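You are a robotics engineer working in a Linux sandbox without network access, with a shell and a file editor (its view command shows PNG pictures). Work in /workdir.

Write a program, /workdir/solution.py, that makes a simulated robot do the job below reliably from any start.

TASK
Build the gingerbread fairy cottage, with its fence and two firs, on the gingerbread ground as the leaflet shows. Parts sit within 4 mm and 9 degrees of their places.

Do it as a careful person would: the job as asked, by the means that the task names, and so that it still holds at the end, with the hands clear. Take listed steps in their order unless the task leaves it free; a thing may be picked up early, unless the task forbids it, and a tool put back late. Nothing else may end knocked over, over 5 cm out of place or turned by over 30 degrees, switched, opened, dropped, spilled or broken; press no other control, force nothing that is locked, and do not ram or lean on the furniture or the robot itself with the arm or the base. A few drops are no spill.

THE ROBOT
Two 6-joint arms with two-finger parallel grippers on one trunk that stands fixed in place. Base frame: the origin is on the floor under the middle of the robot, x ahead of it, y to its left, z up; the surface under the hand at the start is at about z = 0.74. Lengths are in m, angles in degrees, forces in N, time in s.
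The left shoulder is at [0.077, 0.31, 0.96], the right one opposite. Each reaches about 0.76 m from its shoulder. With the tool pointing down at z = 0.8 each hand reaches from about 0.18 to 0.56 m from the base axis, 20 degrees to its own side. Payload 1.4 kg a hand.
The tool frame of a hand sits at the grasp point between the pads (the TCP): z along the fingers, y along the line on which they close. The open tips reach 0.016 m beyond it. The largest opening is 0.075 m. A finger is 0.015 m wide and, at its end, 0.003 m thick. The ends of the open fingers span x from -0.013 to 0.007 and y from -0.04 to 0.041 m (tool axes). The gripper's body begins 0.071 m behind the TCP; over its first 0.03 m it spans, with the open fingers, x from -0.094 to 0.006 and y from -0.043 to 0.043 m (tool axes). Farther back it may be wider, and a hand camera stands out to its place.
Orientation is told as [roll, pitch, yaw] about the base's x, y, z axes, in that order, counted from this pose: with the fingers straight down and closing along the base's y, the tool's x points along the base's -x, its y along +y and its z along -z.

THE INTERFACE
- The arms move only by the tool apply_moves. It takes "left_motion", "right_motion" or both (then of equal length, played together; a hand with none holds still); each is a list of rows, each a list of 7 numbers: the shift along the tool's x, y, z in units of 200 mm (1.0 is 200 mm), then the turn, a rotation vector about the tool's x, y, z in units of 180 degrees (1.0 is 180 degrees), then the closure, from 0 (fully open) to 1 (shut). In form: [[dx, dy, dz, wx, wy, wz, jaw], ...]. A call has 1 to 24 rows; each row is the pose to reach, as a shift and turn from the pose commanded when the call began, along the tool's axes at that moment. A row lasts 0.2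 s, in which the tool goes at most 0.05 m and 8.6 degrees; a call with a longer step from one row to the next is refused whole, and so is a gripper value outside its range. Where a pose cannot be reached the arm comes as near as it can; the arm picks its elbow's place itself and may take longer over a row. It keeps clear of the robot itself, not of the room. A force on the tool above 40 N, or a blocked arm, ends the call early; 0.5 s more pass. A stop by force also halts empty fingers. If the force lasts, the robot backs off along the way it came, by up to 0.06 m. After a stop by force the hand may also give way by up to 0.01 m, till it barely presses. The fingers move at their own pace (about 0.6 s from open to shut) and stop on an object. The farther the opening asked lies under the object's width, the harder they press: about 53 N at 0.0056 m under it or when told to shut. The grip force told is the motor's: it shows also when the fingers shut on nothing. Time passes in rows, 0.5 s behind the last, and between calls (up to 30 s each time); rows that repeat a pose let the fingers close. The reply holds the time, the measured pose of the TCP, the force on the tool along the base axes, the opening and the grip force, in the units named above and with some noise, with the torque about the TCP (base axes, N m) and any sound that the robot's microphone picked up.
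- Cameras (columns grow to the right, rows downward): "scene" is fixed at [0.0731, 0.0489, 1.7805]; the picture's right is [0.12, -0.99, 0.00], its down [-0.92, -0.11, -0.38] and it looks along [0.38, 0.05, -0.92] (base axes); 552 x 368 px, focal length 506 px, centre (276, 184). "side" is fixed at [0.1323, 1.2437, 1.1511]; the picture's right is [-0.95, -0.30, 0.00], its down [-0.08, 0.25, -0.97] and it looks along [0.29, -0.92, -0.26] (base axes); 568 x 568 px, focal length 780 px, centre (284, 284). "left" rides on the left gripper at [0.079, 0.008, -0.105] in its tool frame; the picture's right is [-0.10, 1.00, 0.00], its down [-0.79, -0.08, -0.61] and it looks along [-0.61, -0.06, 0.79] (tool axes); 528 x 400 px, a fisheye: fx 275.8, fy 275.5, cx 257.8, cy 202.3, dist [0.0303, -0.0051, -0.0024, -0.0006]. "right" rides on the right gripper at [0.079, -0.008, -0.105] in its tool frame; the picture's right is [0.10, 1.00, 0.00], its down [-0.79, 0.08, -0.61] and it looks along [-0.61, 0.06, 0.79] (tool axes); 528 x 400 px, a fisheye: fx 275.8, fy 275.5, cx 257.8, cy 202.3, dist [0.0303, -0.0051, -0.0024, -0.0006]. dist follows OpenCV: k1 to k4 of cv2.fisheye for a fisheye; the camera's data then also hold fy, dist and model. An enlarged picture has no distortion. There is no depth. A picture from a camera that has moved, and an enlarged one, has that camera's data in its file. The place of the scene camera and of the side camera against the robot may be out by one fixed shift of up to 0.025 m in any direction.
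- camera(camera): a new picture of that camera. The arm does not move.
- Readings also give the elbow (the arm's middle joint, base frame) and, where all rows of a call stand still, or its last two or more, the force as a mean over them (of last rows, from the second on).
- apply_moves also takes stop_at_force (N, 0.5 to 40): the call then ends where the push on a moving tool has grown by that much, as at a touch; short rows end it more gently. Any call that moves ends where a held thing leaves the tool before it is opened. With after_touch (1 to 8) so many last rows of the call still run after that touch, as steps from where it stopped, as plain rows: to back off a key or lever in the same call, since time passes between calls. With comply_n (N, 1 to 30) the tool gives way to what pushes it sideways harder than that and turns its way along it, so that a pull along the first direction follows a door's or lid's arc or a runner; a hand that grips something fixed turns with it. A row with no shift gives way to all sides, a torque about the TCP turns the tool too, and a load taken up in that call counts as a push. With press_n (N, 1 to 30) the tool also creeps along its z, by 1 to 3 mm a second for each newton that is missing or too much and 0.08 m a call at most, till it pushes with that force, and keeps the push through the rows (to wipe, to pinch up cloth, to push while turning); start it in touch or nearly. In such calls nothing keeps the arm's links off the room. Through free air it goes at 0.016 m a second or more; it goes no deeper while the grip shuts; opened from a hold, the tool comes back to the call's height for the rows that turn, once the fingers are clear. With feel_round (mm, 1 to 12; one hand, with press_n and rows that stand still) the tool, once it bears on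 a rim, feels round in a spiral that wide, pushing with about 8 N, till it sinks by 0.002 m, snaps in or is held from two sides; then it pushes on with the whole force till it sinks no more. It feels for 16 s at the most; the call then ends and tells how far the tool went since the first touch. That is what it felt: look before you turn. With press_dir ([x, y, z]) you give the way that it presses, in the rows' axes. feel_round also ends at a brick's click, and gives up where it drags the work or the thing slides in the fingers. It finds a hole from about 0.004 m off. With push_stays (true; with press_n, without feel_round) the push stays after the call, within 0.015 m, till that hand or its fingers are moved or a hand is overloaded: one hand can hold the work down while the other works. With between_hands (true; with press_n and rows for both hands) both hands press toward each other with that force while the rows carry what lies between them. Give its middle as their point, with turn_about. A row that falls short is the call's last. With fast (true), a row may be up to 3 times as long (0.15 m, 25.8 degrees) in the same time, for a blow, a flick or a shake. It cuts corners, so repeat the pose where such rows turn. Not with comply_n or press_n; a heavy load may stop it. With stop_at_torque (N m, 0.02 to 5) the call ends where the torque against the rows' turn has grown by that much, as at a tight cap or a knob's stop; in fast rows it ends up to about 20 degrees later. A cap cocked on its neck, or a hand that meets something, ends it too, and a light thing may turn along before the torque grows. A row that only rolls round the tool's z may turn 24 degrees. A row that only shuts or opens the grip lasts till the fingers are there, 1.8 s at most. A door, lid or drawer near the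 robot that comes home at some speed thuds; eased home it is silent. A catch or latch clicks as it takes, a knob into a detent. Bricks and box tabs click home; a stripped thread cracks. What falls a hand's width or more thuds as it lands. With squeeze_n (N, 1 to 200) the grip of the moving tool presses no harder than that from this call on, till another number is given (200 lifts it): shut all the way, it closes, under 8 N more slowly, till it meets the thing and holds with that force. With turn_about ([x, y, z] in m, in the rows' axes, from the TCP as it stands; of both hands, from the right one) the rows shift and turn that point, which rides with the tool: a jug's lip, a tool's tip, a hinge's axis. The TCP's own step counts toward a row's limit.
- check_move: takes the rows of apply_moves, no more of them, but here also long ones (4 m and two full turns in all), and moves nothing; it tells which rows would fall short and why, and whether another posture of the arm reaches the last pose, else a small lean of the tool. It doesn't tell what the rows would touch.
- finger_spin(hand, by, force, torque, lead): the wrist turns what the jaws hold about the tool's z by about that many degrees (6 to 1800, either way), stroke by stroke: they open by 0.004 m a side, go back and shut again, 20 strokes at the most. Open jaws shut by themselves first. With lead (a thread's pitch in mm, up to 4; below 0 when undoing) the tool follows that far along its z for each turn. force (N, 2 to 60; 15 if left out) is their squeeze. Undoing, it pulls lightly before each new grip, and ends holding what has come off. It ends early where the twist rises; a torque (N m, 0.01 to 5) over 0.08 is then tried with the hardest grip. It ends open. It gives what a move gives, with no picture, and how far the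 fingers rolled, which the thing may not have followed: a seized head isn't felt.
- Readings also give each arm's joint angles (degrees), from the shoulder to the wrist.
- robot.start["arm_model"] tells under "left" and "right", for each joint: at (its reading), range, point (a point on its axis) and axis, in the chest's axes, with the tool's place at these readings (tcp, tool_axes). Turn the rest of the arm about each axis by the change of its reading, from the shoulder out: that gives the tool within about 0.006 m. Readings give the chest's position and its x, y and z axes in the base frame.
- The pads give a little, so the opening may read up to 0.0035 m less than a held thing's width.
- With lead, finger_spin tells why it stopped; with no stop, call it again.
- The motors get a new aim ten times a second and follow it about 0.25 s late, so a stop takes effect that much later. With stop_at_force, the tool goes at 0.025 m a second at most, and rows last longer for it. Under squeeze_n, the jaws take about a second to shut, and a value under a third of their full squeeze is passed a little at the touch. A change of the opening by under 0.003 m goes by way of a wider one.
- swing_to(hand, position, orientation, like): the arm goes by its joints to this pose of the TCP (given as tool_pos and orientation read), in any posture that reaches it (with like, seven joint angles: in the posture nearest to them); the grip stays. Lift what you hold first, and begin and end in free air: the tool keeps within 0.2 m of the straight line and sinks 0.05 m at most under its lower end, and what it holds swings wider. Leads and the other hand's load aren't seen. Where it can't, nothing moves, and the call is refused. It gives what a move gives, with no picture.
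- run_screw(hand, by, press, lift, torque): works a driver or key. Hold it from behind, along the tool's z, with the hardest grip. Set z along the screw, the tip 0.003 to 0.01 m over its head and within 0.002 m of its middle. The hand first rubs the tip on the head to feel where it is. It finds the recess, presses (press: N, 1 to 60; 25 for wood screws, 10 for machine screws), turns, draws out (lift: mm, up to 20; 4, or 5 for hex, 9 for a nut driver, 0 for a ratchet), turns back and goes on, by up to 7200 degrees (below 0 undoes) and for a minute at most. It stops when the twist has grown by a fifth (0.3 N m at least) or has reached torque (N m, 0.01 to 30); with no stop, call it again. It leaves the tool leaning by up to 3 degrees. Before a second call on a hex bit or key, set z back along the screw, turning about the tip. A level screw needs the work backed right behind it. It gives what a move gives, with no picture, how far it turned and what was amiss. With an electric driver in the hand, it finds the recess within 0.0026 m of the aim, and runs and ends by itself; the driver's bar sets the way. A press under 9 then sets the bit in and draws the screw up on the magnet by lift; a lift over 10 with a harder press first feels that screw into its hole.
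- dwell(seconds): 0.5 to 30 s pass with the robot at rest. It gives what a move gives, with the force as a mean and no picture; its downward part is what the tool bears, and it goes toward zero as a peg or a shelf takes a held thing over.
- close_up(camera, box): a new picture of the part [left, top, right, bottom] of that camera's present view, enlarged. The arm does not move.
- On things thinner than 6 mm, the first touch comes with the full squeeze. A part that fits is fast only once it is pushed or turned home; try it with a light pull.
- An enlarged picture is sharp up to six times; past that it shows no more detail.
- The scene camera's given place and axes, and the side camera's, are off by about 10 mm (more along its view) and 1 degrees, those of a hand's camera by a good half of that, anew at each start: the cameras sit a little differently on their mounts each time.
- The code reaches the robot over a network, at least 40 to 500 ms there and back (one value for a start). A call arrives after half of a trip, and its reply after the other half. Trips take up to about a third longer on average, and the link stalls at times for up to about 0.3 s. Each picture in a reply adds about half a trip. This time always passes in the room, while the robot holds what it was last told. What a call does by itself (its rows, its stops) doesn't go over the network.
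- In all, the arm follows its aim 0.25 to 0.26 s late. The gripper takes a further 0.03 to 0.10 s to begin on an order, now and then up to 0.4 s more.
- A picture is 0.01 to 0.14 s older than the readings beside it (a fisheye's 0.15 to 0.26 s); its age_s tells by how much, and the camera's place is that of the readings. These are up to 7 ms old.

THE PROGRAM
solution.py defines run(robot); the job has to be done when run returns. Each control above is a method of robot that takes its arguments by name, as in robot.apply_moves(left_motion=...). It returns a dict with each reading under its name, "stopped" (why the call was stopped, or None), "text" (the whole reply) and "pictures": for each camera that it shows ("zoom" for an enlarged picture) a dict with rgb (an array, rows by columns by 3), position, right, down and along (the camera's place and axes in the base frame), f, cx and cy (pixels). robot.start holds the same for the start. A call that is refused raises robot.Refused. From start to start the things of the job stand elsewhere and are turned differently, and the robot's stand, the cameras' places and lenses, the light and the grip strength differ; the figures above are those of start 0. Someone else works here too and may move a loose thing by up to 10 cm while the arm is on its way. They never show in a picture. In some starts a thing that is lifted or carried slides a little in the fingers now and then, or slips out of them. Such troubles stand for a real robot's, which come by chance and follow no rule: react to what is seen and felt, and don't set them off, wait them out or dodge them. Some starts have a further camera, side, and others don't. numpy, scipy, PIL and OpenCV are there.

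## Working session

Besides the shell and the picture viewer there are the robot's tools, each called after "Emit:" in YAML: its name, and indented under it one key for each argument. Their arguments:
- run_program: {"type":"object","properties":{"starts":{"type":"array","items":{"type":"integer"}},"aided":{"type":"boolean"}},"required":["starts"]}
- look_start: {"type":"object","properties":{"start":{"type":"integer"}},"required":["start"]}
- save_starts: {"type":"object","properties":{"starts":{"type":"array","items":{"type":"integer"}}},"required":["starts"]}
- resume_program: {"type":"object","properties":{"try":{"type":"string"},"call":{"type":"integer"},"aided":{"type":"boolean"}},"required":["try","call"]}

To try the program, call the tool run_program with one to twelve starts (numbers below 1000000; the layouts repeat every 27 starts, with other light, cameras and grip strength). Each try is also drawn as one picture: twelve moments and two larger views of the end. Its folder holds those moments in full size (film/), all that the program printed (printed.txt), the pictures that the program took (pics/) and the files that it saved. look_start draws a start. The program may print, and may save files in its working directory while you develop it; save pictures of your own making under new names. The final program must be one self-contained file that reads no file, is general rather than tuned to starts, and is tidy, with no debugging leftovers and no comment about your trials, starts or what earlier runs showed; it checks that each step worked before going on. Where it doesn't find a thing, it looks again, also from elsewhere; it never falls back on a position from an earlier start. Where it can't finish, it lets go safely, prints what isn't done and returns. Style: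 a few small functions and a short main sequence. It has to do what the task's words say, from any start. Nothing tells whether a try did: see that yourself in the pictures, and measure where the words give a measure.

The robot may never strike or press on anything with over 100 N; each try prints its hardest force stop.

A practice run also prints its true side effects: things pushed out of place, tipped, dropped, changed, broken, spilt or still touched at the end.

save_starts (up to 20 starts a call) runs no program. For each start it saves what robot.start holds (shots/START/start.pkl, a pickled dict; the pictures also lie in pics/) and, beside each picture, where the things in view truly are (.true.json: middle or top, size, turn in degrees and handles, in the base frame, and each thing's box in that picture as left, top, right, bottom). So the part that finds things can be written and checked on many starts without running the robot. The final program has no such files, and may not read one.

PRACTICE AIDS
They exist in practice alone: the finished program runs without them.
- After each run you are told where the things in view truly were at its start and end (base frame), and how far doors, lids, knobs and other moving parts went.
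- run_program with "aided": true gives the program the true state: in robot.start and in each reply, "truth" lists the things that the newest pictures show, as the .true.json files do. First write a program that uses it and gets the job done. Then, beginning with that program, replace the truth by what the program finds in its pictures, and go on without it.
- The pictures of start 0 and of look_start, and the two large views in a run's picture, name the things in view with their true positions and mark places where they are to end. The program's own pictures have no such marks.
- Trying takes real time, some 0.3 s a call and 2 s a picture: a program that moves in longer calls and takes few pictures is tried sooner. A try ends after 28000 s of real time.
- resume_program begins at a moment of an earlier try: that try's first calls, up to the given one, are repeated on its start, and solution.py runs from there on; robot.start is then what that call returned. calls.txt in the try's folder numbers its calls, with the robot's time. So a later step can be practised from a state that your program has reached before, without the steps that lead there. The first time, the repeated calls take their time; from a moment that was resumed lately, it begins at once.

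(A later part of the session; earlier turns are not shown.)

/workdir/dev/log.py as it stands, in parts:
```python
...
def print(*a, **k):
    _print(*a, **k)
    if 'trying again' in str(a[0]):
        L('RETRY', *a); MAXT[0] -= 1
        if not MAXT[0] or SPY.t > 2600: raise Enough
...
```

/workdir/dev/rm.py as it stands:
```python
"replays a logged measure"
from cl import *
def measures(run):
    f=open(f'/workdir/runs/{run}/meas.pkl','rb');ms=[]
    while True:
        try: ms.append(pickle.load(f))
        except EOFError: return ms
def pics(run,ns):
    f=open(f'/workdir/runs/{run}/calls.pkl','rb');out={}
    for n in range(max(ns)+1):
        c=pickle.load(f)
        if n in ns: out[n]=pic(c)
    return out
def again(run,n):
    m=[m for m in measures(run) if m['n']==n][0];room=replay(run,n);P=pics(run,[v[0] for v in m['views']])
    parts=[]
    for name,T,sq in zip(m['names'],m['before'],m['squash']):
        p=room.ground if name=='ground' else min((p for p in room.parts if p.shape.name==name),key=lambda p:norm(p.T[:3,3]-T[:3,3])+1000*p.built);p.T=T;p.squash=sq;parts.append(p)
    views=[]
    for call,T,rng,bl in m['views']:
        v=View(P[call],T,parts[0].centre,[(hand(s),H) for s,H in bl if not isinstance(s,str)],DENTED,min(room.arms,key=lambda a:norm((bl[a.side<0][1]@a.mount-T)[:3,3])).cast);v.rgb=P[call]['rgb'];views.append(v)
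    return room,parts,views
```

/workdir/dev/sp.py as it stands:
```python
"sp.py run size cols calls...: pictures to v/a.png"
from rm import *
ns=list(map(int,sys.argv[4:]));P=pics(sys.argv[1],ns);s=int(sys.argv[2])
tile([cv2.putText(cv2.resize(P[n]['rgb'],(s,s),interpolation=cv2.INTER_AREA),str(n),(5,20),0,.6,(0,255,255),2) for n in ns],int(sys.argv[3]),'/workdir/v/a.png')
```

Emit:
run_program:
  starts: [25,26,51,100,114,137,74,54]

```text
start 25: the program ran to its end; ended at 967 s after 568 calls; force stops 0; side effects: none; picture: runs/052_start25/film.png
truly, at the start (base frame, m): gingerbread ground middle [0.478, 0.006, 0.751], turned -95.0 degrees; doorway gable middle [0.524, 0.315, 0.811], turned -90.0 degrees; window gable middle [0.574, 0.316, 0.811], turned -90.0 degrees; cottage door middle [0.448, -0.263, 0.775], turned -80.0 degrees; cottage fence middle [0.465, -0.359, 0.771], turned -80.0 degrees; cottage wall middle [0.419, 0.315, 0.776], turned -90.0 degrees; forked fir half middle [0.499, -0.264, 0.788], turned -80.0 degrees; pointed fir half middle [0.548, -0.255, 0.792], turned -80.0 degrees; cottage wall middle [0.469, 0.315, 0.776], turned -90.0 degrees; forked fir half middle [0.517, -0.367, 0.788], turned -80.0 degrees; pointed fir half middle [0.566, -0.358, 0.792], turned -80.0 degrees; cottage roof middle [0.277, 0.456, 0.76], turned -6.0 degrees; cottage roof middle [0.288, 0.245, 0.76], turned 0.0 degrees; wafer ridge roll middle [0.283, -0.217, 0.752], turned -160.0 degrees; marble roof board middle [0.288, 0.32, 0.744], turned -90.0 degrees; moss brownie middle [0.338, -0.53, 0.758], turned -90.0 degrees
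truly, at the end (base frame, m): gingerbread ground middle [0.434, 0.036, 0.751], turned -96.0 degrees; doorway gable middle [0.424, 0.093, 0.815], turned -96.0 degrees; window gable middle [0.504, 0.084, 0.815], turned -96.0 degrees; cottage door middle [0.402, 0.116, 0.779], turned -6.0 degrees; cottage fence middle [0.355, 0.044, 0.775], turned 84.0 degrees; cottage wall middle [0.459, 0.046, 0.792], turned 174.0 degrees; forked fir half middle [0.476, -0.062, 0.792], turned -95.0 degrees; pointed fir half middle [0.476, -0.062, 0.808], turned -5.0 degrees; cottage wall middle [0.467, 0.13, 0.792], turned 174.0 degrees; forked fir half middle [0.379, -0.056, 0.792], turned -95.0 degrees; pointed fir half middle [0.379, -0.056, 0.808], turned -5.0 degrees; cottage roof middle [0.46, 0.046, 0.855], turned -96.0 degrees; cottage roof middle [0.469, 0.13, 0.855], turned 84.0 degrees; wafer ridge roll middle [0.464, 0.088, 0.887], turned -96.0 degrees; moss brownie middle [0.338, -0.53, 0.758], turned -90.0 degrees; marble roof board middle [0.288, 0.32, 0.744], turned -90.0 degrees
end t=967 calls=568 cpu=91 built=13

start 26: the program ran to its end; ended at 1929 s after 1065 calls; force stops 0; side effects: none; picture: runs/052_start26/film.png
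truly, at the start (base frame, m): gingerbread ground middle [0.462, 0.018, 0.751], turned -177.0 degrees; doorway gable middle [0.569, 0.319, 0.811], turned -90.0 degrees; window gable middle [0.619, 0.319, 0.811], turned -90.0 degrees; cottage door middle [0.474, -0.208, 0.775], turned -72.0 degrees; cottage fence middle [0.504, -0.3, 0.771], turned -72.0 degrees; cottage wall middle [0.464, 0.319, 0.776], turned -90.0 degrees; forked fir half middle [0.524, -0.202, 0.788], turned -72.0 degrees; pointed fir half middle [0.572, -0.187, 0.792], turned -72.0 degrees; cottage wall middle [0.514, 0.319, 0.776], turned -90.0 degrees; forked fir half middle [0.556, -0.301, 0.788], turned -72.0 degrees; pointed fir half middle [0.604, -0.285, 0.792], turned -72.0 degrees; cottage roof middle [0.333, 0.471, 0.76], turned 141.0 degrees; cottage roof middle [0.335, 0.277, 0.76], turned -4.0 degrees; wafer ridge roll middle [0.331, -0.299, 0.754], turned 120.0 degrees; moss brownie middle [0.388, -0.48, 0.758], turned -90.0 degrees; marble brownie board middle [0.448, -0.48, 0.744], turned -90.0 degrees
truly, at the end (base frame, m): gingerbread ground middle [0.34, 0.084, 0.751], turned -180.0 degrees; doorway gable middle [0.396, 0.099, 0.815], turned -180.0 degrees; window gable middle [0.397, 0.018, 0.815], turned -180.0 degrees; cottage door middle [0.417, 0.125, 0.779], turned -88.0 degrees; cottage fence middle [0.34, 0.164, 0.775], turned 0.0 degrees; cottage wall middle [0.437, 0.058, 0.792], turned 90.0 degrees; forked fir half middle [0.243, 0.128, 0.792], turned 0.0 degrees; pointed fir half middle [0.622, -0.01, 0.742], turned -22.0 degrees; cottage wall middle [0.356, 0.058, 0.792], turned 90.0 degrees; forked fir half middle [0.244, 0.031, 0.792], turned 0.0 degrees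; pointed fir half middle [0.605, -0.286, 0.792], turned -72.0 degrees; cottage roof middle [0.299, 0.048, 0.808], turned 3.0 degrees; cottage roof middle [0.354, 0.058, 0.855], turned 0.0 degrees; wafer ridge roll middle [0.365, 0.062, 0.867], turned -180.0 degrees; moss brownie middle [0.388, -0.48, 0.758], turned -90.0 degrees; marble roof board middle [0.34, 0.352, 0.744], turned -94.0 degrees
the ridge roll slipped out of the right hand; trying again
the fingers missed the ridge roll; trying again
the fingers missed the ridge roll; trying again
the right arm is at the end of its reach; trying again
the pointed fir half is no longer where it was; trying again
the pointed fir half is not to be found; trying again
the fingers missed the pointed fir half; trying again
the fingers missed the pointed fir half; trying again
the fingers missed the pointed fir half; trying again
the fingers missed the pointed fir half; trying again
the fingers missed the pointed fir half; trying again
Stopped because the pointed fir half could not be put in. Not built in: pointed fir half, pointed fir half
end t=1929 calls=1065 cpu=202 built=11

start 51: the program ran to its end; ended at 1840 s after 859 calls; force stops 0; side effects: none; picture: runs/052_start51/film.png
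truly, at the start (base frame, m): gingerbread ground middle [0.48, 0.148, 0.751], turned 93.0 degrees; doorway gable middle [0.52, 0.496, 0.811], turned -87.0 degrees; window gable middle [0.57, 0.499, 0.811], turned -87.0 degrees; cottage door middle [0.457, -0.106, 0.775], turned -87.0 degrees; cottage fence middle [0.463, -0.203, 0.771], turned -87.0 degrees; cottage wall middle [0.416, 0.491, 0.776], turned -87.0 degrees; forked fir half middle [0.507, -0.113, 0.788], turned -87.0 degrees; pointed fir half middle [0.557, -0.11, 0.792], turned -87.0 degrees; cottage wall middle [0.465, 0.493, 0.776], turned -87.0 degrees; forked fir half middle [0.514, -0.217, 0.788], turned -87.0 degrees; pointed fir half middle [0.563, -0.214, 0.792], turned -87.0 degrees; cottage roof middle [0.276, 0.56, 0.76], turned 147.0 degrees; cottage roof middle [0.266, 0.295, 0.757], turned 101.0 degrees; wafer ridge roll middle [0.277, 0.067, 0.746], turned -143.0 degrees; marble roof board middle [0.288, 0.47, 0.744], turned -90.0 degrees; moss brownie middle [0.338, -0.38, 0.758], turned -90.0 degrees
truly, at the end (base frame, m): gingerbread ground middle [0.449, 0.117, 0.75], turned 81.0 degrees; doorway gable middle [0.455, 0.06, 0.815], turned -99.0 degrees; window gable middle [0.375, 0.072, 0.815], turned -99.0 degrees; cottage door middle [0.476, 0.036, 0.779], turned 171.0 degrees; cottage fence middle [0.528, 0.106, 0.774], turned -99.0 degrees; cottage wall middle [0.409, 0.025, 0.791], turned 171.0 degrees; forked fir half middle [0.509, 0.208, 0.792], turned -98.0 degrees; pointed fir half middle [0.509, 0.208, 0.807], turned 171.0 degrees; cottage wall middle [0.422, 0.107, 0.791], turned 171.0 degrees; forked fir half middle [0.413, 0.22, 0.792], turned -99.0 degrees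; pointed fir half middle [0.413, 0.22, 0.807], turned -9.0 degrees; cottage roof middle [0.421, 0.108, 0.855], turned 81.0 degrees; cottage roof middle [0.408, 0.024, 0.855], turned -99.0 degrees; wafer ridge roll middle [0.418, 0.066, 0.887], turned -99.0 degrees; marble roof board middle [0.288, 0.47, 0.744], turned -90.0 degrees; moss brownie middle [0.338, -0.38, 0.758], turned -90.0 degrees
truly, parts that move: green brownie box right front ear turns from 90 (shut) to 0 (open) degrees: -0 at the start, -0 to -0 on the way, -0 at the end
the window gable cannot be made out over its place; trying again
the ground does not come along; trying again
end t=1840 calls=859 cpu=214 built=13

start 100: the program ran to its end; ended at 1579 s after 814 calls; force stops 0; side effects: none; picture: runs/052_start100/film.png
truly, at the start (base frame, m): gingerbread ground middle [0.525, 0.088, 0.751], turned -178.0 degrees; doorway gable middle [0.619, 0.328, 0.811], turned -106.0 degrees; window gable middle [0.667, 0.315, 0.811], turned -106.0 degrees; cottage door middle [0.492, -0.213, 0.775], turned -91.0 degrees; cottage fence middle [0.491, -0.31, 0.771], turned -91.0 degrees; cottage wall middle [0.518, 0.357, 0.776], turned -106.0 degrees; forked fir half middle [0.542, -0.224, 0.788], turned -91.0 degrees; pointed fir half middle [0.592, -0.224, 0.792], turned -91.0 degrees; cottage wall middle [0.567, 0.343, 0.776], turned -106.0 degrees; forked fir half middle [0.541, -0.328, 0.788], turned -91.0 degrees; pointed fir half middle [0.591, -0.328, 0.792], turned -91.0 degrees; cottage roof middle [0.391, 0.445, 0.76], turned -3.0 degrees; cottage roof middle [0.383, 0.296, 0.76], turned -3.0 degrees; wafer ridge roll middle [0.553, -0.104, 0.746],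 turned 113.0 degrees; marble roof board middle [0.387, 0.37, 0.744], turned -93.0 degrees; moss brownie middle [0.438, -0.48, 0.758], turned -90.0 degrees
truly, at the end (base frame, m): gingerbread ground middle [0.471, 0.08, 0.751], turned 171.0 degrees; doorway gable middle [0.527, 0.089, 0.815], turned 171.0 degrees; window gable middle [0.514, 0.008, 0.815], turned 171.0 degrees; cottage door middle [0.554, 0.107, 0.779], turned 81.0 degrees; cottage fence middle [0.482, 0.16, 0.775], turned 171.0 degrees; cottage wall middle [0.56, 0.042, 0.792], turned 81.0 degrees; forked fir half middle [0.369, 0.043, 0.792], turned -9.0 degrees; pointed fir half middle [0.369, 0.043, 0.808], turned -98.0 degrees; cottage wall middle [0.478, 0.054, 0.792], turned 81.0 degrees; forked fir half middle [0.38, 0.14, 0.792], turned -9.0 degrees; pointed fir half middle [0.379, 0.139, 0.808], turned -98.0 degrees; cottage roof middle [0.479, 0.057, 0.855], turned -9.0 degrees; cottage roof middle [0.562, 0.042, 0.855], turned -9.0 degrees; wafer ridge roll middle [0.521, 0.05, 0.887], turned 171.0 degrees; moss brownie middle [0.438, -0.48, 0.758], turned -90.0 degrees; marble roof board middle [0.387, 0.371, 0.744], turned -93.0 degrees
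the door cannot be made out over its place; trying again
the left arm was stopped: stopped in row 1 (left hand): the force on the tool changed by as much as was asked; the commanded pose now lies on the row's line, as far along as the tool got; trying again
the left arm was stopped: stopped in row 1 (left hand): the force on the tool changed by as much as was asked; the commanded pose now lies on the row's line, as far along as the tool got; trying again
the left arm was stopped: stopped in row 1 (left hand): the force on the tool changed by as much as was asked; the commanded pose now lies on the row's line, as far along as the tool got; trying again
the left arm was stopped: stopped in row 1 (left hand): the force on the tool changed by as much as was asked; the commanded pose now lies on the row's line, as far along as the tool got; trying again
another part rests on the door; trying again
another part rests on the door; trying again
The door may not sit well.
end t=1579 calls=814 cpu=164 built=13

start 114: the program ran to its end; ended at 1364 s after 723 calls; force stops 0; side effects: none; picture: runs/052_start114/film.png
truly, at the start (base frame, m): gingerbread ground middle [0.402, 0.057, 0.751], turned -165.0 degrees; doorway gable middle [0.501, 0.368, 0.811], turned -77.0 degrees; window gable middle [0.55, 0.38, 0.811], turned -77.0 degrees; cottage door middle [0.429, -0.195, 0.775], turned -74.0 degrees; cottage fence middle [0.456, -0.288, 0.771], turned -74.0 degrees; cottage wall middle [0.4, 0.344, 0.776], turned -77.0 degrees; forked fir half middle [0.479, -0.19, 0.788], turned -74.0 degrees; pointed fir half middle [0.527, -0.176, 0.792], turned -74.0 degrees; cottage wall middle [0.448, 0.356, 0.776], turned -77.0 degrees; forked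 fir half middle [0.509, -0.29, 0.788], turned -74.0 degrees; pointed fir half middle [0.557, -0.276, 0.792], turned -74.0 degrees; cottage roof middle [0.266, 0.437, 0.76], turned 2.0 degrees; cottage roof middle [0.27, 0.287, 0.76], turned 2.0 degrees; wafer ridge roll middle [0.364, -0.176, 0.747], turned -172.0 degrees; moss brownie middle [0.338, -0.48, 0.758], turned -90.0 degrees; marble brownie board middle [0.398, -0.48, 0.744], turned -90.0 degrees
truly, at the end (base frame, m): gingerbread ground middle [0.402, 0.057, 0.751], turned -165.0 degrees; doorway gable middle [0.451, 0.086, 0.815], turned -165.0 degrees; window gable middle [0.473, 0.007, 0.815], turned -165.0 degrees; cottage door middle [0.465, 0.115, 0.779], turned -77.0 degrees; cottage fence middle [0.381, 0.135, 0.775], turned 15.0 degrees; cottage wall middle [0.502, 0.058, 0.792], turned -75.0 degrees; forked fir half middle [0.295, 0.074, 0.792], turned 15.0 degrees; pointed fir half middle [0.295, 0.074, 0.808], turned -74.0 degrees; cottage wall middle [0.422, 0.036, 0.792], turned -75.0 degrees; forked fir half middle [0.324, -0.019, 0.792], turned 15.0 degrees; pointed fir half middle [0.324, -0.019, 0.808], turned -75.0 degrees; cottage roof middle [0.502, 0.059, 0.855], turned 15.0 degrees; cottage roof middle [0.421, 0.036, 0.855], turned 16.0 degrees; wafer ridge roll middle [0.461, 0.048, 0.887], turned -165.0 degrees; moss brownie middle [0.338, -0.48, 0.758], turned -90.0 degrees; marble roof board middle [0.268, 0.362, 0.744], turned -88.0 degrees
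no hand can get at the pointed fir half; trying again
end t=1364 calls=723 cpu=123 built=13

start 137: the program ran to its end; ended at 1360 s after 634 calls; force stops 0; side effects: none; picture: runs/052_start137/film.png
truly, at the start (base frame, m): gingerbread ground middle [0.537, 0.172, 0.751], turned -176.0 degrees; doorway gable middle [0.605, 0.404, 0.811], turned -95.0 degrees; window gable middle [0.655, 0.399, 0.811], turned -95.0 degrees; cottage door middle [0.486, -0.133, 0.775], turned -82.0 degrees; cottage fence middle [0.5, -0.229, 0.771], turned -82.0 degrees; cottage wall middle [0.501, 0.412, 0.776], turned -95.0 degrees; forked fir half middle [0.537, -0.136, 0.788], turned -82.0 degrees; pointed fir half middle [0.586, -0.128, 0.792], turned -82.0 degrees; cottage wall middle [0.551, 0.408, 0.776], turned -95.0 degrees; forked fir half middle [0.552, -0.239, 0.788], turned -82.0 degrees; pointed fir half middle [0.601, -0.231, 0.792], turned -82.0 degrees; cottage roof middle [0.437, 0.607, 0.76], turned -98.0 degrees; cottage roof middle [0.376, 0.447, 0.76], turned -15.0 degrees; wafer ridge roll middle [0.604, -0.014, 0.746], turned -81.0 degrees; marble roof board middle [0.388, 0.47, 0.744], turned -90.0 degrees; moss brownie middle [0.438, -0.38, 0.758], turned -90.0 degrees
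truly, at the end (base frame, m): gingerbread ground middle [0.385, 0.132, 0.751], turned -179.0 degrees; doorway gable middle [0.44, 0.147, 0.815], turned -180.0 degrees; window gable middle [0.441, 0.066, 0.815], turned -180.0 degrees; cottage door middle [0.461, 0.172, 0.779], turned 90.0 degrees; cottage fence middle [0.385, 0.212, 0.775], turned -180.0 degrees; cottage wall middle [0.484, 0.107, 0.792], turned 91.0 degrees; forked fir half middle [0.537, -0.136, 0.788], turned -82.0 degrees; pointed fir half middle [0.586, -0.128, 0.792], turned -81.0 degrees; cottage wall middle [0.398, 0.107, 0.792], turned 91.0 degrees; forked fir half middle [0.552, -0.239, 0.788], turned -82.0 degrees; pointed fir half middle [0.601, -0.231, 0.792], turned -82.0 degrees; cottage roof middle [0.398, 0.106, 0.855], turned -179.0 degrees; cottage roof middle [0.483, 0.107, 0.855], turned 1.0 degrees; wafer ridge roll middle [0.659, 0.072, 0.747], turned 100.0 degrees; fir drying rack middle [0.544, -0.187, 0.749], turned -82.0 degrees; fairy cottage leaflet middle [0.856, 0.112, 0.873], turned -87.0 degrees
truly, parts that move: green brownie box right front ear turns from 90 (shut) to 0 (open) degrees: -0 at the start, -0 to -0 on the way, -0 at the end
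the left arm was stopped: stopped in row 1 (left hand): the force on the tool changed by as much as was asked; the commanded pose now lies on the row's line, as far along as the tool got; trying again
the left arm was stopped: stopped in row 1 (left hand): the arm was blocked (hand on something outside); the commanded pose is now the measured one; trying again
the ground does not come along; trying again
the ground does not come along; trying again
the ridge roll is no longer where it was; trying again
no hand can get at the ridge roll; trying again
no hand can get at the ridge roll; trying again
no hand can get at the ridge roll; trying again
no hand can get at the ridge roll; trying again
no hand can get at the ridge roll; trying again
no hand can get at the ridge roll; trying again
no hand can get at the ridge roll; trying again
no hand can get at the ridge roll; trying again
no hand can get at the ridge roll; trying again
no hand can get at the ridge roll; trying again
no hand can get at the ridge roll; trying again
end t=1359 calls=634 cpu=347 built=8

start 74: the program ran to its end; ended at 1098 s after 558 calls; force stops 0; side effects: none; picture: runs/052_start74/film.png
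truly, at the start (base frame, m): gingerbread ground middle [0.414, 0.021, 0.751], turned 8.0 degrees; doorway gable middle [0.498, 0.273, 0.811], turned -83.0 degrees; window gable middle [0.548, 0.279, 0.811], turned -83.0 degrees; cottage door middle [0.387, -0.252, 0.775], turned -65.0 degrees; cottage fence middle [0.429, -0.34, 0.771], turned -65.0 degrees; cottage wall middle [0.394, 0.259, 0.776], turned -83.0 degrees; forked fir half middle [0.437, -0.24, 0.788], turned -65.0 degrees; pointed fir half middle [0.482, -0.218, 0.792], turned -65.0 degrees; cottage wall middle [0.444, 0.266, 0.776], turned -83.0 degrees; forked fir half middle [0.481, -0.334, 0.788], turned -65.0 degrees; pointed fir half middle [0.526, -0.312, 0.792], turned -65.0 degrees; cottage roof middle [0.338, 0.473, 0.759], turned -96.0 degrees; cottage roof middle [0.288, 0.245, 0.76], turned 0.0 degrees; wafer ridge roll middle [0.231, -0.227, 0.746], turned 25.0 degrees; marble wafer board middle [0.298, -0.28, 0.748], turned -90.0 degrees; marble roof board middle [0.288, 0.32, 0.744], turned -90.0 degrees
truly, at the end (base frame, m): gingerbread ground middle [0.335, -0.033, 0.751], turned 8.0 degrees; doorway gable middle [0.281, -0.057, 0.815], turned -172.0 degrees; window gable middle [0.271, 0.023, 0.815], turned -172.0 degrees; cottage door middle [0.265, -0.082, 0.779], turned 97.0 degrees; cottage fence middle [0.346, -0.112, 0.775], turned 8.0 degrees; cottage wall middle [0.317, -0.011, 0.792], turned -82.0 degrees; forked fir half middle [0.441, -0.238, 0.788], turned -66.0 degrees; pointed fir half middle [0.487, -0.217, 0.792], turned -66.0 degrees; cottage wall middle [0.235, -0.022, 0.792], turned -83.0 degrees; forked fir half middle [0.484, -0.333, 0.788], turned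 -66.0 degrees; pointed fir half middle [0.529, -0.312, 0.792], turned -66.0 degrees; cottage roof middle [0.234, -0.023, 0.855], turned 8.0 degrees; cottage roof middle [0.318, -0.013, 0.855], turned 7.0 degrees; wafer ridge roll middle [0.355, -0.252, 0.746], turned -159.0 degrees; moss brownie middle [0.338, -0.53, 0.758], turned -90.0 degrees; marble roof board middle [0.288, 0.32, 0.744], turned -90.0 degrees
the door is no longer where it was; trying again
the door is no longer where it was; trying again
something is in the way of the fingers at the ridge roll; trying again
something is in the way of the fingers at the ridge roll; trying again
something is in the way of the fingers at the ridge roll; trying again
something is in the way of the fingers at the ridge roll; trying again
something is in the way of the fingers at the ridge roll; trying again
something is in the way of the fingers at the ridge roll; trying again
something is in the way of the fingers at the ridge roll; trying again
something is in the way of the fingers at the ridge roll; trying again
something is in the way of the fingers at the ridge roll; trying again
something is in the way of the fingers at the ridge roll; trying again
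Stopped because the ridge roll could not be put in. Not built in: ridge roll, forked fir half, forked fir half, pointed fir half, pointed fir half
end t=1098 calls=558 cpu=114 built=8

start 54: the program ran to its end; ended at 1308 s after 728 calls; force stops 0; side effects: none; picture: runs/052_start54/film.png
truly, at the start (base frame, m): gingerbread ground middle [0.47, 0.077, 0.751], turned -9.0 degrees; doorway gable middle [0.563, 0.382, 0.811], turned -111.0 degrees; window gable middle [0.61, 0.365, 0.811], turned -111.0 degrees; cottage door middle [0.451, -0.148, 0.775], turned -95.0 degrees; cottage fence middle [0.442, -0.245, 0.771], turned -95.0 degrees; cottage wall middle [0.465, 0.419, 0.776], turned -111.0 degrees; forked fir half middle [0.5, -0.163, 0.788], turned -95.0 degrees; pointed fir half middle [0.55, -0.168, 0.792], turned -95.0 degrees; cottage wall middle [0.512, 0.402, 0.776], turned -111.0 degrees; forked fir half middle [0.49, -0.267, 0.788], turned -95.0 degrees; pointed fir half middle [0.54, -0.271, 0.792], turned -95.0 degrees; cottage roof middle [0.326, 0.446, 0.76], turned 2.0 degrees; cottage roof middle [0.331, 0.296, 0.76], turned 2.0 degrees; wafer ridge roll middle [0.301, -0.168, 0.752], turned 88.0 degrees; marble roof board middle [0.329, 0.371, 0.744], turned -88.0 degrees; moss brownie middle [0.388, -0.43, 0.758], turned -90.0 degrees
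truly, at the end (base frame, m): gingerbread ground middle [0.335, 0.035, 0.751], turned -11.0 degrees; doorway gable middle [0.278, 0.029, 0.815], turned 169.0 degrees; window gable middle [0.293, 0.11, 0.815], turned 169.0 degrees; cottage door middle [0.252, 0.01, 0.779], turned -101.0 degrees; cottage fence middle [0.319, -0.043, 0.775], turned 169.0 degrees; cottage wall middle [0.326, 0.062, 0.792], turned 80.0 degrees; forked fir half middle [0.423, -0.028, 0.792], turned -11.0 degrees; pointed fir half middle [0.423, -0.028, 0.808], turned -101.0 degrees; cottage wall middle [0.244, 0.078, 0.792], turned 79.0 degrees; forked fir half middle [0.439, 0.067, 0.792], turned -11.0 degrees; pointed fir half middle [0.44, 0.067, 0.808], turned -101.0 degrees; cottage roof middle [0.327, 0.06, 0.855], turned -10.0 degrees; cottage roof middle [0.244, 0.081, 0.855], turned -10.0 degrees; wafer ridge roll middle [0.285, 0.07, 0.887], turned 170.0 degrees; moss brownie middle [0.388, -0.43, 0.758], turned -90.0 degrees; marble roof board middle [0.329, 0.371, 0.744], turned -88.0 degrees
the ground is no longer where it was; trying again
end t=1308 calls=728 cpu=165 built=13
```

```bash
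cd /workdir; cp solution.py dev/solution_052.py; cat > lk <<'E'
#!/bin/bash
# lk run from to [pattern]: key lines of the log
grep -E "${4:-pull|towed|plan|RETRY|STATE built|clasp}" /workdir/runs/$1/log.txt | sed 's/cpu *[0-9]* //; s/  */ /g; s/\[ /[/g; s/ \]/]/g; s/-0\. /0 /g; s/\. / /g' | awk -v a=$2 -v b=$3 '$1>=a && $1<=b' | cut -c1-${5:-130} | uniq -f2
E
chmod +x lk; ./lg 052_start26 "plan ridge" 150 | head -64
```

```text
 420 748 plan ridge roll right w13 tips [0 -2.6 21.8] z [0 -0.97 0.26] cost 4.3;
 423 754 measure True [420, 423] ridge roll [0.81 0.79] moved [1.1 0.3 1.2 0 0.2 -0.]
 426 760 stroke passed -2.6 sq 25.5/0 tool [-1.1 -3.4 -2.6 0.2 -0.1 0.1] F [-2.4, -0.1, 7.2]
 427 763 stroke passed -2.2 sq 25.5/0 tool [-1 -1.3 -2.2 0.2 0 0.] F [-3.4, -1.7, 9.7]
 428 766 stroke passed -2.2 sq 25.5/0 tool [-0.9 0 -2.2 0.2 -0.1 -0.4] F [-2.1, -1.7, 12.2]
 429 769 stroke passed -2.3 sq 25.5/0 tool [0.2 0.3 -2.3 -0.3 0.3 0.4] F [-3.9, -1.1, 12.9]
 430 776 clasp 12 -> 14.2 2.3
 432 780 carry_in TROUBLE the ridge roll slipped out of the right hand
 432 780 RETRY the ridge roll slipped out of the right hand; trying again
 434 785 measure True [434] ground [0.57] moved [0.6 -0.7 2.9 0 0 0.6]
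 436 788 measure True [436] ridge roll [0.68] moved [-1.6 -1 -2 0.9 -9.2 -0.7]
 436 788 plan ridge roll right w13 tips [0 -2.6 21.8] z [0 -0.97 0.26] cost 4.6;
 439 796 measure True [436, 439] ridge roll [0.68 0.67] moved [2.3 -5.3 -0.7 -2.3 -0.5 0.]
 442 802 stroke passed 2.4 sq 25.2/0 tool [1.7 -2.4 2.4 -0.1 0.2 -0.1] F [-1.0, -0.4, 2.1]
 443 805 stroke passed 2.5 sq 25.2/0 tool [0.3 -0.4 2.5 0.1 0.2 -0.1] F [0.0, 0.1, 1.0]
 449 817 clasp 12 -> 18.7 0.2
 453 822 let_go right 50
 453 822 carry_in TROUBLE the fingers missed the ridge roll
 453 822 RETRY the fingers missed the ridge roll; trying again
 455 825 measure True [455] ground [0.55] moved [-0.5 2.4 -3.7 0.2 0 0.1]
 457 827 measure True [457] ridge roll [0.67] moved [1.8 -0.6 -1.1 0.1 0 -0.]
 457 827 plan ridge roll right w13 tips [0 -2.6 21.8] z [0 -0.97 0.26] cost 5.1;
 460 832 measure True [457, 460] ridge roll [0.66 0.68] moved [-1 -0.8 0.8 -0.2 0 0.]
 463 837 stroke passed 2.5 sq 24.7/0 tool [1.8 -2.3 2.5 0.1 0.2 0.1] F [-1.8, 0.5, 0.3]
 464 840 stroke passed 2.5 sq 24.7/0 tool [0.6 0.2 2.5 0 0 -0.2] F [0.2, -0.1, 0.2]
 470 852 clasp 12 -> 18.3 0.0
 474 857 let_go right 50
 474 857 carry_in TROUBLE the fingers missed the ridge roll
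 474 857 RETRY the fingers missed the ridge roll; trying again
 476 860 measure True [476] ground [0.53] moved [2.3 1.3 0.8 0 -0.1 -0.3]
 478 862 measure True [478] ridge roll [0.7] moved [5 -1.7 1.3 0.6 0.1 -0.]
 478 862 plan ridge roll right w13 tips [0 -2.6 1.8] z [0 -0.97 0.26] cost 4.5;
 481 868 measure True [478, 481] ridge roll [0.82 0.81] moved [-4.2 -12.2 2.2 0.6 -0.1 0.]
 484 873 stroke passed 2.4 sq 25.3/0 tool [2.8 -1.6 2.4 0.2 0.5 0.] F [-0.7, -0.3, 0.5]
 485 876 stroke passed -0.8 sq 25.3/0 tool [-2.5 -1.9 -0.8 -0.1 -0.3 0.2] F [-2.8, 0.2, 6.3]
 486 879 stroke passed 2.5 sq 25.3/0 tool [1.9 0.7 2.5 -0.1 0 -0.4] F [-0.6, -0.5, 0.7]
 487 882 stroke passed -0.6 sq 25.3/0 tool [-2.3 -0.4 -0.6 0 -0.4 -0.] F [-0.7, -2.0, 5.7]
 488 886 clasp 12 -> 10.3 4.5
 493 894 measure True [492, 493] ridge roll [0.74 0.55] moved [-0.1 -1.7 1.1 -1.2 -0.6 0.] ground [0.6 0.63] moved [-3.8 -2.2 -0.7 -0.2 0.2 -0.8]
 495 899 stroke passed 2.6 sq 10.3/4 load [0.3 -2.6 -2.1 0 -0.1 0.3] F [1.6, 1.3, 0.2]
 496 902 stroke passed 3.1 sq 10.3/4 load [-0.6 -3.1 -1.7 0.3 0 0.1] F [-5.0, -4.4, -0.8]
 497 905 stroke passed 3.3 sq 10.3/4 load [0.2 -3.3 0.9 0.2 0.3 0.2] F [1.7, 2.1, 3.0]
 497 905 lay_on True [0.2 -0.3 0.9 0.2 0.3 0.2] F [1.7, 2.1, 3.0]
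 499 905 measure True [498, 499] ridge roll [0.68 0.54] moved [-0.1 -0.1 0.1 -0.5 0.3 0.2] ground [0.57 0.63] moved [1.6 -1.2 -0.4 0 0 0.2]
 499 905 seated ridge roll True [-1.5 0.1 -0.8 -0.3 0.3 0.]
 499 905 seated ridge roll True [-1.5 0.1 -0.8 -0.3 0.3 0.]
 503 910 let_go right 50
 505 910 measure True [504, 505] ridge roll [0.7 0.77] moved [-0.9 1.6 -1.8 0.4 -0.1 -0.4] ground [0.6 0.71] moved [-1.3 1.1 0.7 0 0 -0.2]
 505 910 seated ridge roll True [-1.3 1 -1.3 0.1 0.4 -0.]
 505 910 TRUE 
 505 910 STATE built ridge roll
 507 913 measure True [507] forked fir half [0.7] moved [1.8 0.3 -1.5 0.2 -0.4 0.2]
 507 913 plan forked fir half right w38 tips [0 62.1 -3.4] z [0 -0.95 -0.31] cost 1.2;
 510 920 measure True [507, 510] forked fir half [0.7 0.58] moved [-0.4 -0.4 1 -0.1 -0.1 0.1]
 513 925 stroke passed 3.5 sq 50.3/0 tool [1.9 -2.4 3 0.2 0.3 0.1] F [-0.9, 0.7, 0.4]
 514 928 stroke passed 3.0 sq 50.3/0 tool [1 -0.4 2.9 0.1 0 -0.1] F [0.1, 0.0, 0.4]
 515 931 clasp 38 -> 37.5 7.1
 520 940 measure True [519, 520] forked fir half [0.59 0.68] moved [0 -0.6 -0.5 1.8 0.1 -0.2] ground [0.71 0.78] moved [1.7 -1.3 -1.2 0 -0.1 0.3]
 522 944 stroke passed 4.1 sq 37.5/8 load [-0.2 -4.2 2.8 -0.2 0 -0.2] F [1.3, 1.1, -0.3]
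 523 947 stroke passed 4.9 sq 37.5/7 load [0.6 -4.9 0.8 0 0.2 -0.1] F [1.2, 0.3, 0.3]
 524 950 stroke passed 3.9 sq 37.5/7 load [0.6 -3.9 0.5 0 0 -0.1] F [0.0, 0.7, -0.2]
 526 953 start_in True [1.8 2.3 0.9 -0.5 0.1 -1.9] F [0.4, 3.4, 0.0]
 527 955 push_home True [1.4 0.2 -0.9 0.1 -0.1 0.2] F [0.5, -0.2, 3.8]
 529 955 measure True [528, 529] forked fir half [0.59 0.61] moved [-0.2 0.4 0.4 -0.1 -0.1 -0.5] ground [0.74 0.74] moved [0.6 0.2 -0.6 0 0 -0.]
```

```bash
cd /workdir; ./lk 052_start26 530 1065 "pull|towed|plan|RETRY|STATE built|clasp|push_home|let_go|TROUBLE" 140 | head -48; ./lk 052_start74 380 470 "pull|towed|plan|RETRY|STATE built|stroke|measure" 110 | head -24; cd dev; python3 sp.py 052_start26 400 4 420 423 436 439
```

```text
 533 960 let_go right 44
 535 960 STATE built forked fir half
 537 966 plan forked fir half right w38 tips [0 62.1 -3.4] z [0 -0.95 -0.31] cost 1.1;
 545 983 clasp 38 -> 38.2 5.7
 556 1004 push_home True [-1.5 -0.1 -0.9 0.2 0.1 -0.4] F [-0.8, -2.4, 2.0]
 562 1010 let_go right 45
 564 1010 STATE built forked fir half
 564 1010 pull [0 0 0.] [338.4 82.4] -180
 570 1022 plan pointed fir half right w38 tips [0 51.5 -4.8] z [0 -0.89 -0.45] cost 51.2; left w7 tips [-4.5 30.5 0.] z [1 0 0.] cost 45.3; 
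 570 1022 plan pointed fir half right w38 tips [0 51.5 -4.8] z [0 -0.89 -0.45] cost 48.3; left w7 tips [-4.5 30.5 0.] z [1 0 0.] cost 42.4; 
 570 1022 plan pointed fir half left w38 tips [0 49 0.] z [0 -1 -0.] cost 0.9;
 578 1044 clasp 38 -> 38.6 3.9
 600 1079 clasp 7 -> 4.3 6.1
 604 1083 let_go right 44
 617 1113 clasp 38 -> 37.6 6.4
 621 1118 let_go left 50
 628 1133 start_in TROUBLE the right arm is at the end of its reach
 629 1134 carry_in TROUBLE the right arm is at the end of its reach
 629 1134 RETRY the right arm is at the end of its reach; trying again
 632 1143 plan pointed fir half right w38 tips [0.3 48.1 0.9] z [0.05 -1 0.02] cost 51.2; left w7 tips [7.6 5.5 0.] z [-0.87 -0.5 0.] cost 4
 632 1143 plan pointed fir half right w38 tips [0.3 48.1 0.9] z [0.05 -1 0.02] cost 1.1;
 632 1143 plan pointed fir half 
 638 1160 let_go right 44
 698 1257 plan pointed fir half right w38 tips [0 54.9 0.5] z [0 -0.53 -0.85] cost 53.4; left w7 tips [-8.6 5.5 0.] z [0.87 -0.5 0.] cost 45
 698 1257 plan pointed fir half right w38 tips [0 54.9 0.5] z [0 -0.53 -0.85] cost 50.2; left w7 tips [-8.6 5.5 0.] z [0.87 -0.5 0.] cost 41
 698 1257 plan pointed fir half left w38 tips [0 49 0.] z [0 -1 -0.] cost 0.9;
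 701 1266 approach TROUBLE the pointed fir half is no longer where it was
 701 1266 carry_in TROUBLE the pointed fir half is no longer where it was
 701 1266 RETRY the pointed fir half is no longer where it was; trying again
 850 1520 search_again TROUBLE the pointed fir half is not to be found
 850 1520 RETRY the pointed fir half is not to be found; trying again
 948 1686 plan pointed fir half right w38 tips [0 55 1.3] z [0 -0.64 -0.77] cost 57.9; left w7 tips [-8.6 5.5 0.] z [0.87 -0.5 0.] cost 48.4
 948 1686 plan pointed fir half right w38 tips [0 54.9 0.5] z [0 -0.53 -0.85] cost 50.2; left w7 tips [-8.6 5.5 0.] z [0.87 -0.5 0.] cost 41
 948 1686 plan pointed fir half left w38 tips [0 49 0.] z [0 -1 -0.] cost 0.9;
 963 1721 clasp 38 -> 44.0 0.1
 967 1726 let_go right 50
 967 1726 carry_in TROUBLE the fingers missed the pointed fir half
 967 1726 RETRY the fingers missed the pointed fir half; trying again
 971 1731 plan pointed fir half right w38 tips [0 55 1.3] z [0 -0.64 -0.77] cost 55.1; left w7 tips [7.6 5.5 0.] z [-0.87 -0.5 0.] cost 44.3
 971 1731 plan pointed fir half right w38 tips [0 55 1.3] z [0 -0.64 -0.77] cost 50.8; left w7 tips [-8.6 5.5 0.] z [0.87 -0.5 0.] cost 41.8
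 971 1731 plan pointed fir half left w38 tips [0 49 0.] z [0 -1 -0.] cost 1.0;
 986 1766 clasp 38 -> 44.3 0.1
 990 1771 let_go right 50
 990 1771 carry_in TROUBLE the fingers missed the pointed fir half
 990 1771 RETRY the fingers missed the pointed fir half; trying again
 994 1776 plan pointed fir half right w38 tips [0 55 1.3] z [0 -0.64 -0.77] cost 57.9; left w7 tips [-4.5 30.5 0.] z [1 0 0.] cost 46.4; rig
 994 1776 plan pointed fir half right w38 tips [0 55 1.3] z [0 -0.64 -0.77] cost 50.9; left w7 tips [-8.6 5.5 0.] z [0.87 -0.5 0.] cost 41.9
 994 1776 plan pointed fir half left w38 tips [0 49 0.] z [0 -1 -0.] cost 1.0;
 385 728 measure True [384, 385] roof [0.76 0.68] moved [-0.8 -1.6 1.2 0.5 0 1.3] ground [0.65 0.69] moved [1.
 385 728 STATE built roof
 389 734 measure True [389, 387] fence [0.8 0.78] moved [-0.2 -0.9 3.2 0 -0.6 -0.5] ground [0.8 0.69] moved [0
 393 740 measure True [393, 391] door [0.71 0.74] moved [-0.1 -0.7 -0.5 0.3 0.3 0.3] ground [0.58 0.63] moved 
 397 746 measure True [397, 395] roof [0.72 0.72] moved [-1.7 1.6 0.6 0 0.4 -0.1] ground [0.71 0.61] moved [-1
 399 749 measure True [399] roof [0.78] moved [-1.8 0.5 -0.4 0.2 0.2 0.2]
 399 749 plan roof left w18 tips [-3.6 -1 9.1] z [-0.53 -0.14 -0.84] cost 2.3;
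 402 756 measure True [399, 402] roof [0.78 0.79] moved [-0.6 -0.3 -0.1 0.1 -0.1 -0.]
 405 761 stroke passed 0.8 sq 30.2/0 tool [-3.8 0.7 0.8 -0.2 -0.3 0.1] F [-0.2, 0.0, 0.9]
 406 764 stroke passed 1.1 sq 30.2/0 tool [-1.5 -1 1.1 0.2 0 0.3] F [2.3, -0.5, -1.6]
 412 779 measure True [411, 412] roof [0.63 0.65] moved [0.8 0.2 -2 -0.2 0.4 -0.1] ground [0.55 0.29] moved [1
 414 785 stroke passed -0.5 sq 17.2/7 load [-0.4 -2.5 1.2 -0.4 -0.1 0.1] F [0.8, -0.6, 1.3]
 415 788 stroke passed -0.6 sq 17.2/8 load [0 -0.4 0.7 0 0.2 -0.2] F [-0.6, 0.9, 1.6]
 417 788 measure True [416, 417] roof [0.65 0.59] moved [0.1 0 0.6 -0.1 0.4 0.4] ground [0.56 0.28] moved [-0.
 423 794 measure True [422, 423] roof [0.7 0.65] moved [0.3 -0.9 0.3 0.4 -0.1 -0.3] ground [0.61 0.22] moved [
 423 794 STATE built roof
 427 803 measure True [427, 425] roof [0.72 0.72] moved [0.1 1.5 1.1 0 -0.1 0.1] ground [0.56 0.48] moved [-0.
 429 809 measure True [429] ridge roll [0.56] moved [-18.4 -15 3 17.5 -3 -2.5]
 429 809 plan ridge roll right w13 tips [0 -4 -0.] z [0 -1 -0.] cost 2.6;
 432 816 measure True [429, 432] ridge roll [0.6 0.54] moved [0.9 -2.5 0 -9.8 0.9 -0.2]
 435 822 stroke passed -20.0 sq 24.8/0 tool [-0.4 2.3 -20 -0.5 1.1 -0.6] F [-4.8, -2.1, 19.6]
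 436 825 stroke passed -20.1 sq 24.8/0 tool [-0.3 2.4 -20.1 -0.5 0.5 -0.] F [-3.0, -1.1, 20.1]
 437 828 stroke passed -20.1 sq 25.2/0 tool [-0.6 2.4 -20.1 -0.5 0.2 -0.] F [-3.0, -1.0, 20.0]
 438 832 stroke passed -20.3 sq 25.2/0 tool [0.1 2.6 -20.3 -0.5 0.1 0.1] F [-3.6, -1.0, 19.7]
```

View /workdir/v/a.png

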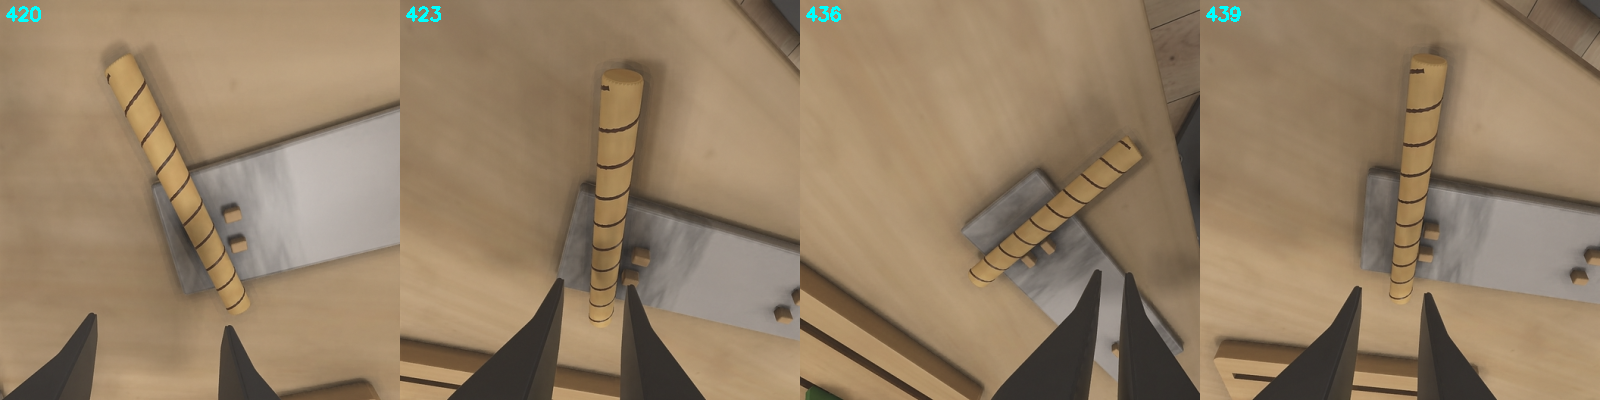

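```bash
cd /workdir; ./lk 052_start74 0 380 "pull|towed|RETRY|clasp 12|let_go|ridge" 130 | head -20; ./lk 052_start137 0 640 "pull|towed|RETRY|clasp 12|ridge|STATE built" 130 | head -44; cd dev; python3 sp.py 052_start74 400 4 429 432 443 446; cp ../v/a.png ../v/b.png; python3 - <<'E'
import cv2,glob,numpy as np
r=[]
for run,ks in(('052_start26',(8,9)),('052_start137',(0,11))):
    fs=sorted(glob.glob(f'/workdir/runs/{run}/film/*'))
    for k in ks: print(fs[k]);im=cv2.imread(fs[k]);h,w=im.shape[:2];r.append(cv2.resize(im[:,w//6:w//6+h],(400,400)))
cv2.imwrite('/workdir/v/a.png',np.vstack([cv2.imread('/workdir/v/b.png'),np.hstack(r)]))
E
```

```text
 67 126 pose ridge roll [65] [232.8 -222.9 742.1] 2.00 0.78
 69 130 pose ridge roll [65, 69] [229.8 -224.6 748.] 1.96 0.79
 69 130 identify ridge roll True left 0
 73 136 pull [-80.1 -60 0.] [415.1 25.5] 8
 75 164 measure True [75] ridge roll [0.79] moved [-0.5 -0.6 -0.2 0.8 -0.3 -0.]
 78 170 measure True [75, 78] ridge roll [0.8 0.8] moved [-0.2 -0.8 -1.2 -0.7 0.2 0.]
 82 179 clasp 12 -> 10.8 4.4
 89 192 let_go right 38
 114 227 towed ground [-86.5 -64.8 0.] [328.8 -40.7 753.7] [array([-0.2, 0.4, 0.1, 0 , 0.1, -0.2]), array([0.2, 0 , -0.1, 0.1, -0.
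 116 229 pull [0 0 0.] [337.1 -27.2] 8
 144 300 let_go left 35
 222 433 let_go left 19
 262 510 let_go left 15
 296 572 let_go right 50
 303 584 RETRY the door is no longer where it was; trying again
 341 653 let_go right 38
 54 104 pose ridge roll [50] [606 -7.9 743.9] 1.87 0.64
 56 110 pose ridge roll [50, 56] [605.7 -11 745.9] 1.90 0.70
 56 110 identify ridge roll True left 5
 84 151 pull [-156.9 -80 0.] [537.7 176.] -176
 117 222 RETRY the left arm was stopped: stopped in row 1 (left hand): the force on the tool changed by as much as was asked; the 
 119 225 pull [0 0 0.] [425.9 113.6] -175
 147 291 STATE built doorway gable
 177 348 STATE built window gable
 227 441 STATE built wall
 320 600 STATE built fence
 388 717 STATE built door
 388 717 pull [-64.8 0 0.] [425.5 112.5] -176
 412 762 RETRY the left arm was stopped: stopped in row 1 (left hand): the arm was blocked (hand on something outside); the comman
 414 765 pull [-60.4 0 0.] [421.1 112.3] -175
 436 803 RETRY the ground does not come along; trying again
 438 806 pull [-26.4 40 0.] [407.1 110.8] -173
 466 859 RETRY the ground does not come along; trying again
 468 861 pull [0 0 0.] [384.2 134.6] -179
 507 940 STATE built roof
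 549 1020 measure True [549] ridge roll [0.8] moved [1.9 0.3 0.7 -0.1 0.3 -0.]
 549 1020 plan ridge roll right w13 tips [0 -1 -37.1] z [0 -0.87 0.5] cost 5.3;
 552 1027 measure False [549, 552] ridge roll [0.76 0.] moved [0 0 0 0 0 -0.]
 552 1027 approach TROUBLE the ridge roll is no longer where it was
 552 1027 carry_in TROUBLE the ridge roll is no longer where it was
 552 1027 RETRY the ridge roll is no longer where it was; trying again
 556 1033 measure False [556] ridge roll [0.03] moved [0 0 0 0 0 -0.]
 558 1037 measure False [558, 556] ridge roll [0 0.] moved [0 0 0 0 0 -0.]
 560 1042 measure False [560, 558, 556] ridge roll [0.24 0 0.] moved [0 0 0 0 0 -0.]
 562 1045 pose ridge roll [562] [667.5 78.9 738.1] 1.88 0.47
 564 1051 pose ridge roll [562, 564] [660.5 77.3 747.] 1.87 0.69
 564 1051 identify ridge roll True left 2
 570 1060 measure True [570] ridge roll [0.82] moved [2.8 0.5 1 0.4 -0.7 0.]
 570 1060 plan ridge roll 
 570 1060 pull [75 -20 0.] [385.7 134.9] -179
 572 1075 measure True [572] ridge roll [0.77] moved [-1.4 -0.6 -1.2 -0.8 0.6 0.]
 572 1075 RETRY no hand can get at the ridge roll; trying again
 574 1081 pull [74 0 0.] [386.7 136.9] -179
 576 1096 measure True [576] ridge roll [0.79] moved [0.3 0.4 0.7 0.6 -0.5 -0.]
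 576 1096 RETRY no hand can get at the ridge roll; trying again
 578 1100 pull [0 0 0.] [384.9 136.3] -179
 582 1116 measure True [582] ridge roll [0.78] moved [0.1 1 0.3 0.2 0 0.]
 582 1116 plan ridge roll 
 582 1116 pull [76.4 -20 0.] [384.3 135.8] -179
 584 1130 measure True [584] ridge roll [0.78] moved [1.1 0.1 0.6 0 0 0.]
/workdir/runs/052_start26/film/08_1099s.png
/workdir/runs/052_start26/film/09_1360s.png
/workdir/runs/052_start137/film/00_0s.png
/workdir/runs/052_start137/film/11_1360s.pngTraceback (most recent call last):
  File "/workdir/dev/sp.py", line 3, in <module>
    ns=list(map(int,sys.argv[4:]));P=pics(sys.argv[1],ns);s=int(sys.argv[2])
                                     ~~~~^^^^^^^^^^^^^^^^
  File "/workdir/dev/rm.py", line 12, in pics
    if n in ns: out[n]=pic(c)
                       ~~~^^^
  File "/workdir/dev/dv.py", line 52, in pic
    p=dict(list(c[2]['pictures'].values())[0]);p['rgb']=cv2.imdecode(p['rgb'],1);return p
           ~~~~~~~~~~~~~~~~~~~~~~~~~~~~~~~^^^
IndexError: list index out of range
```

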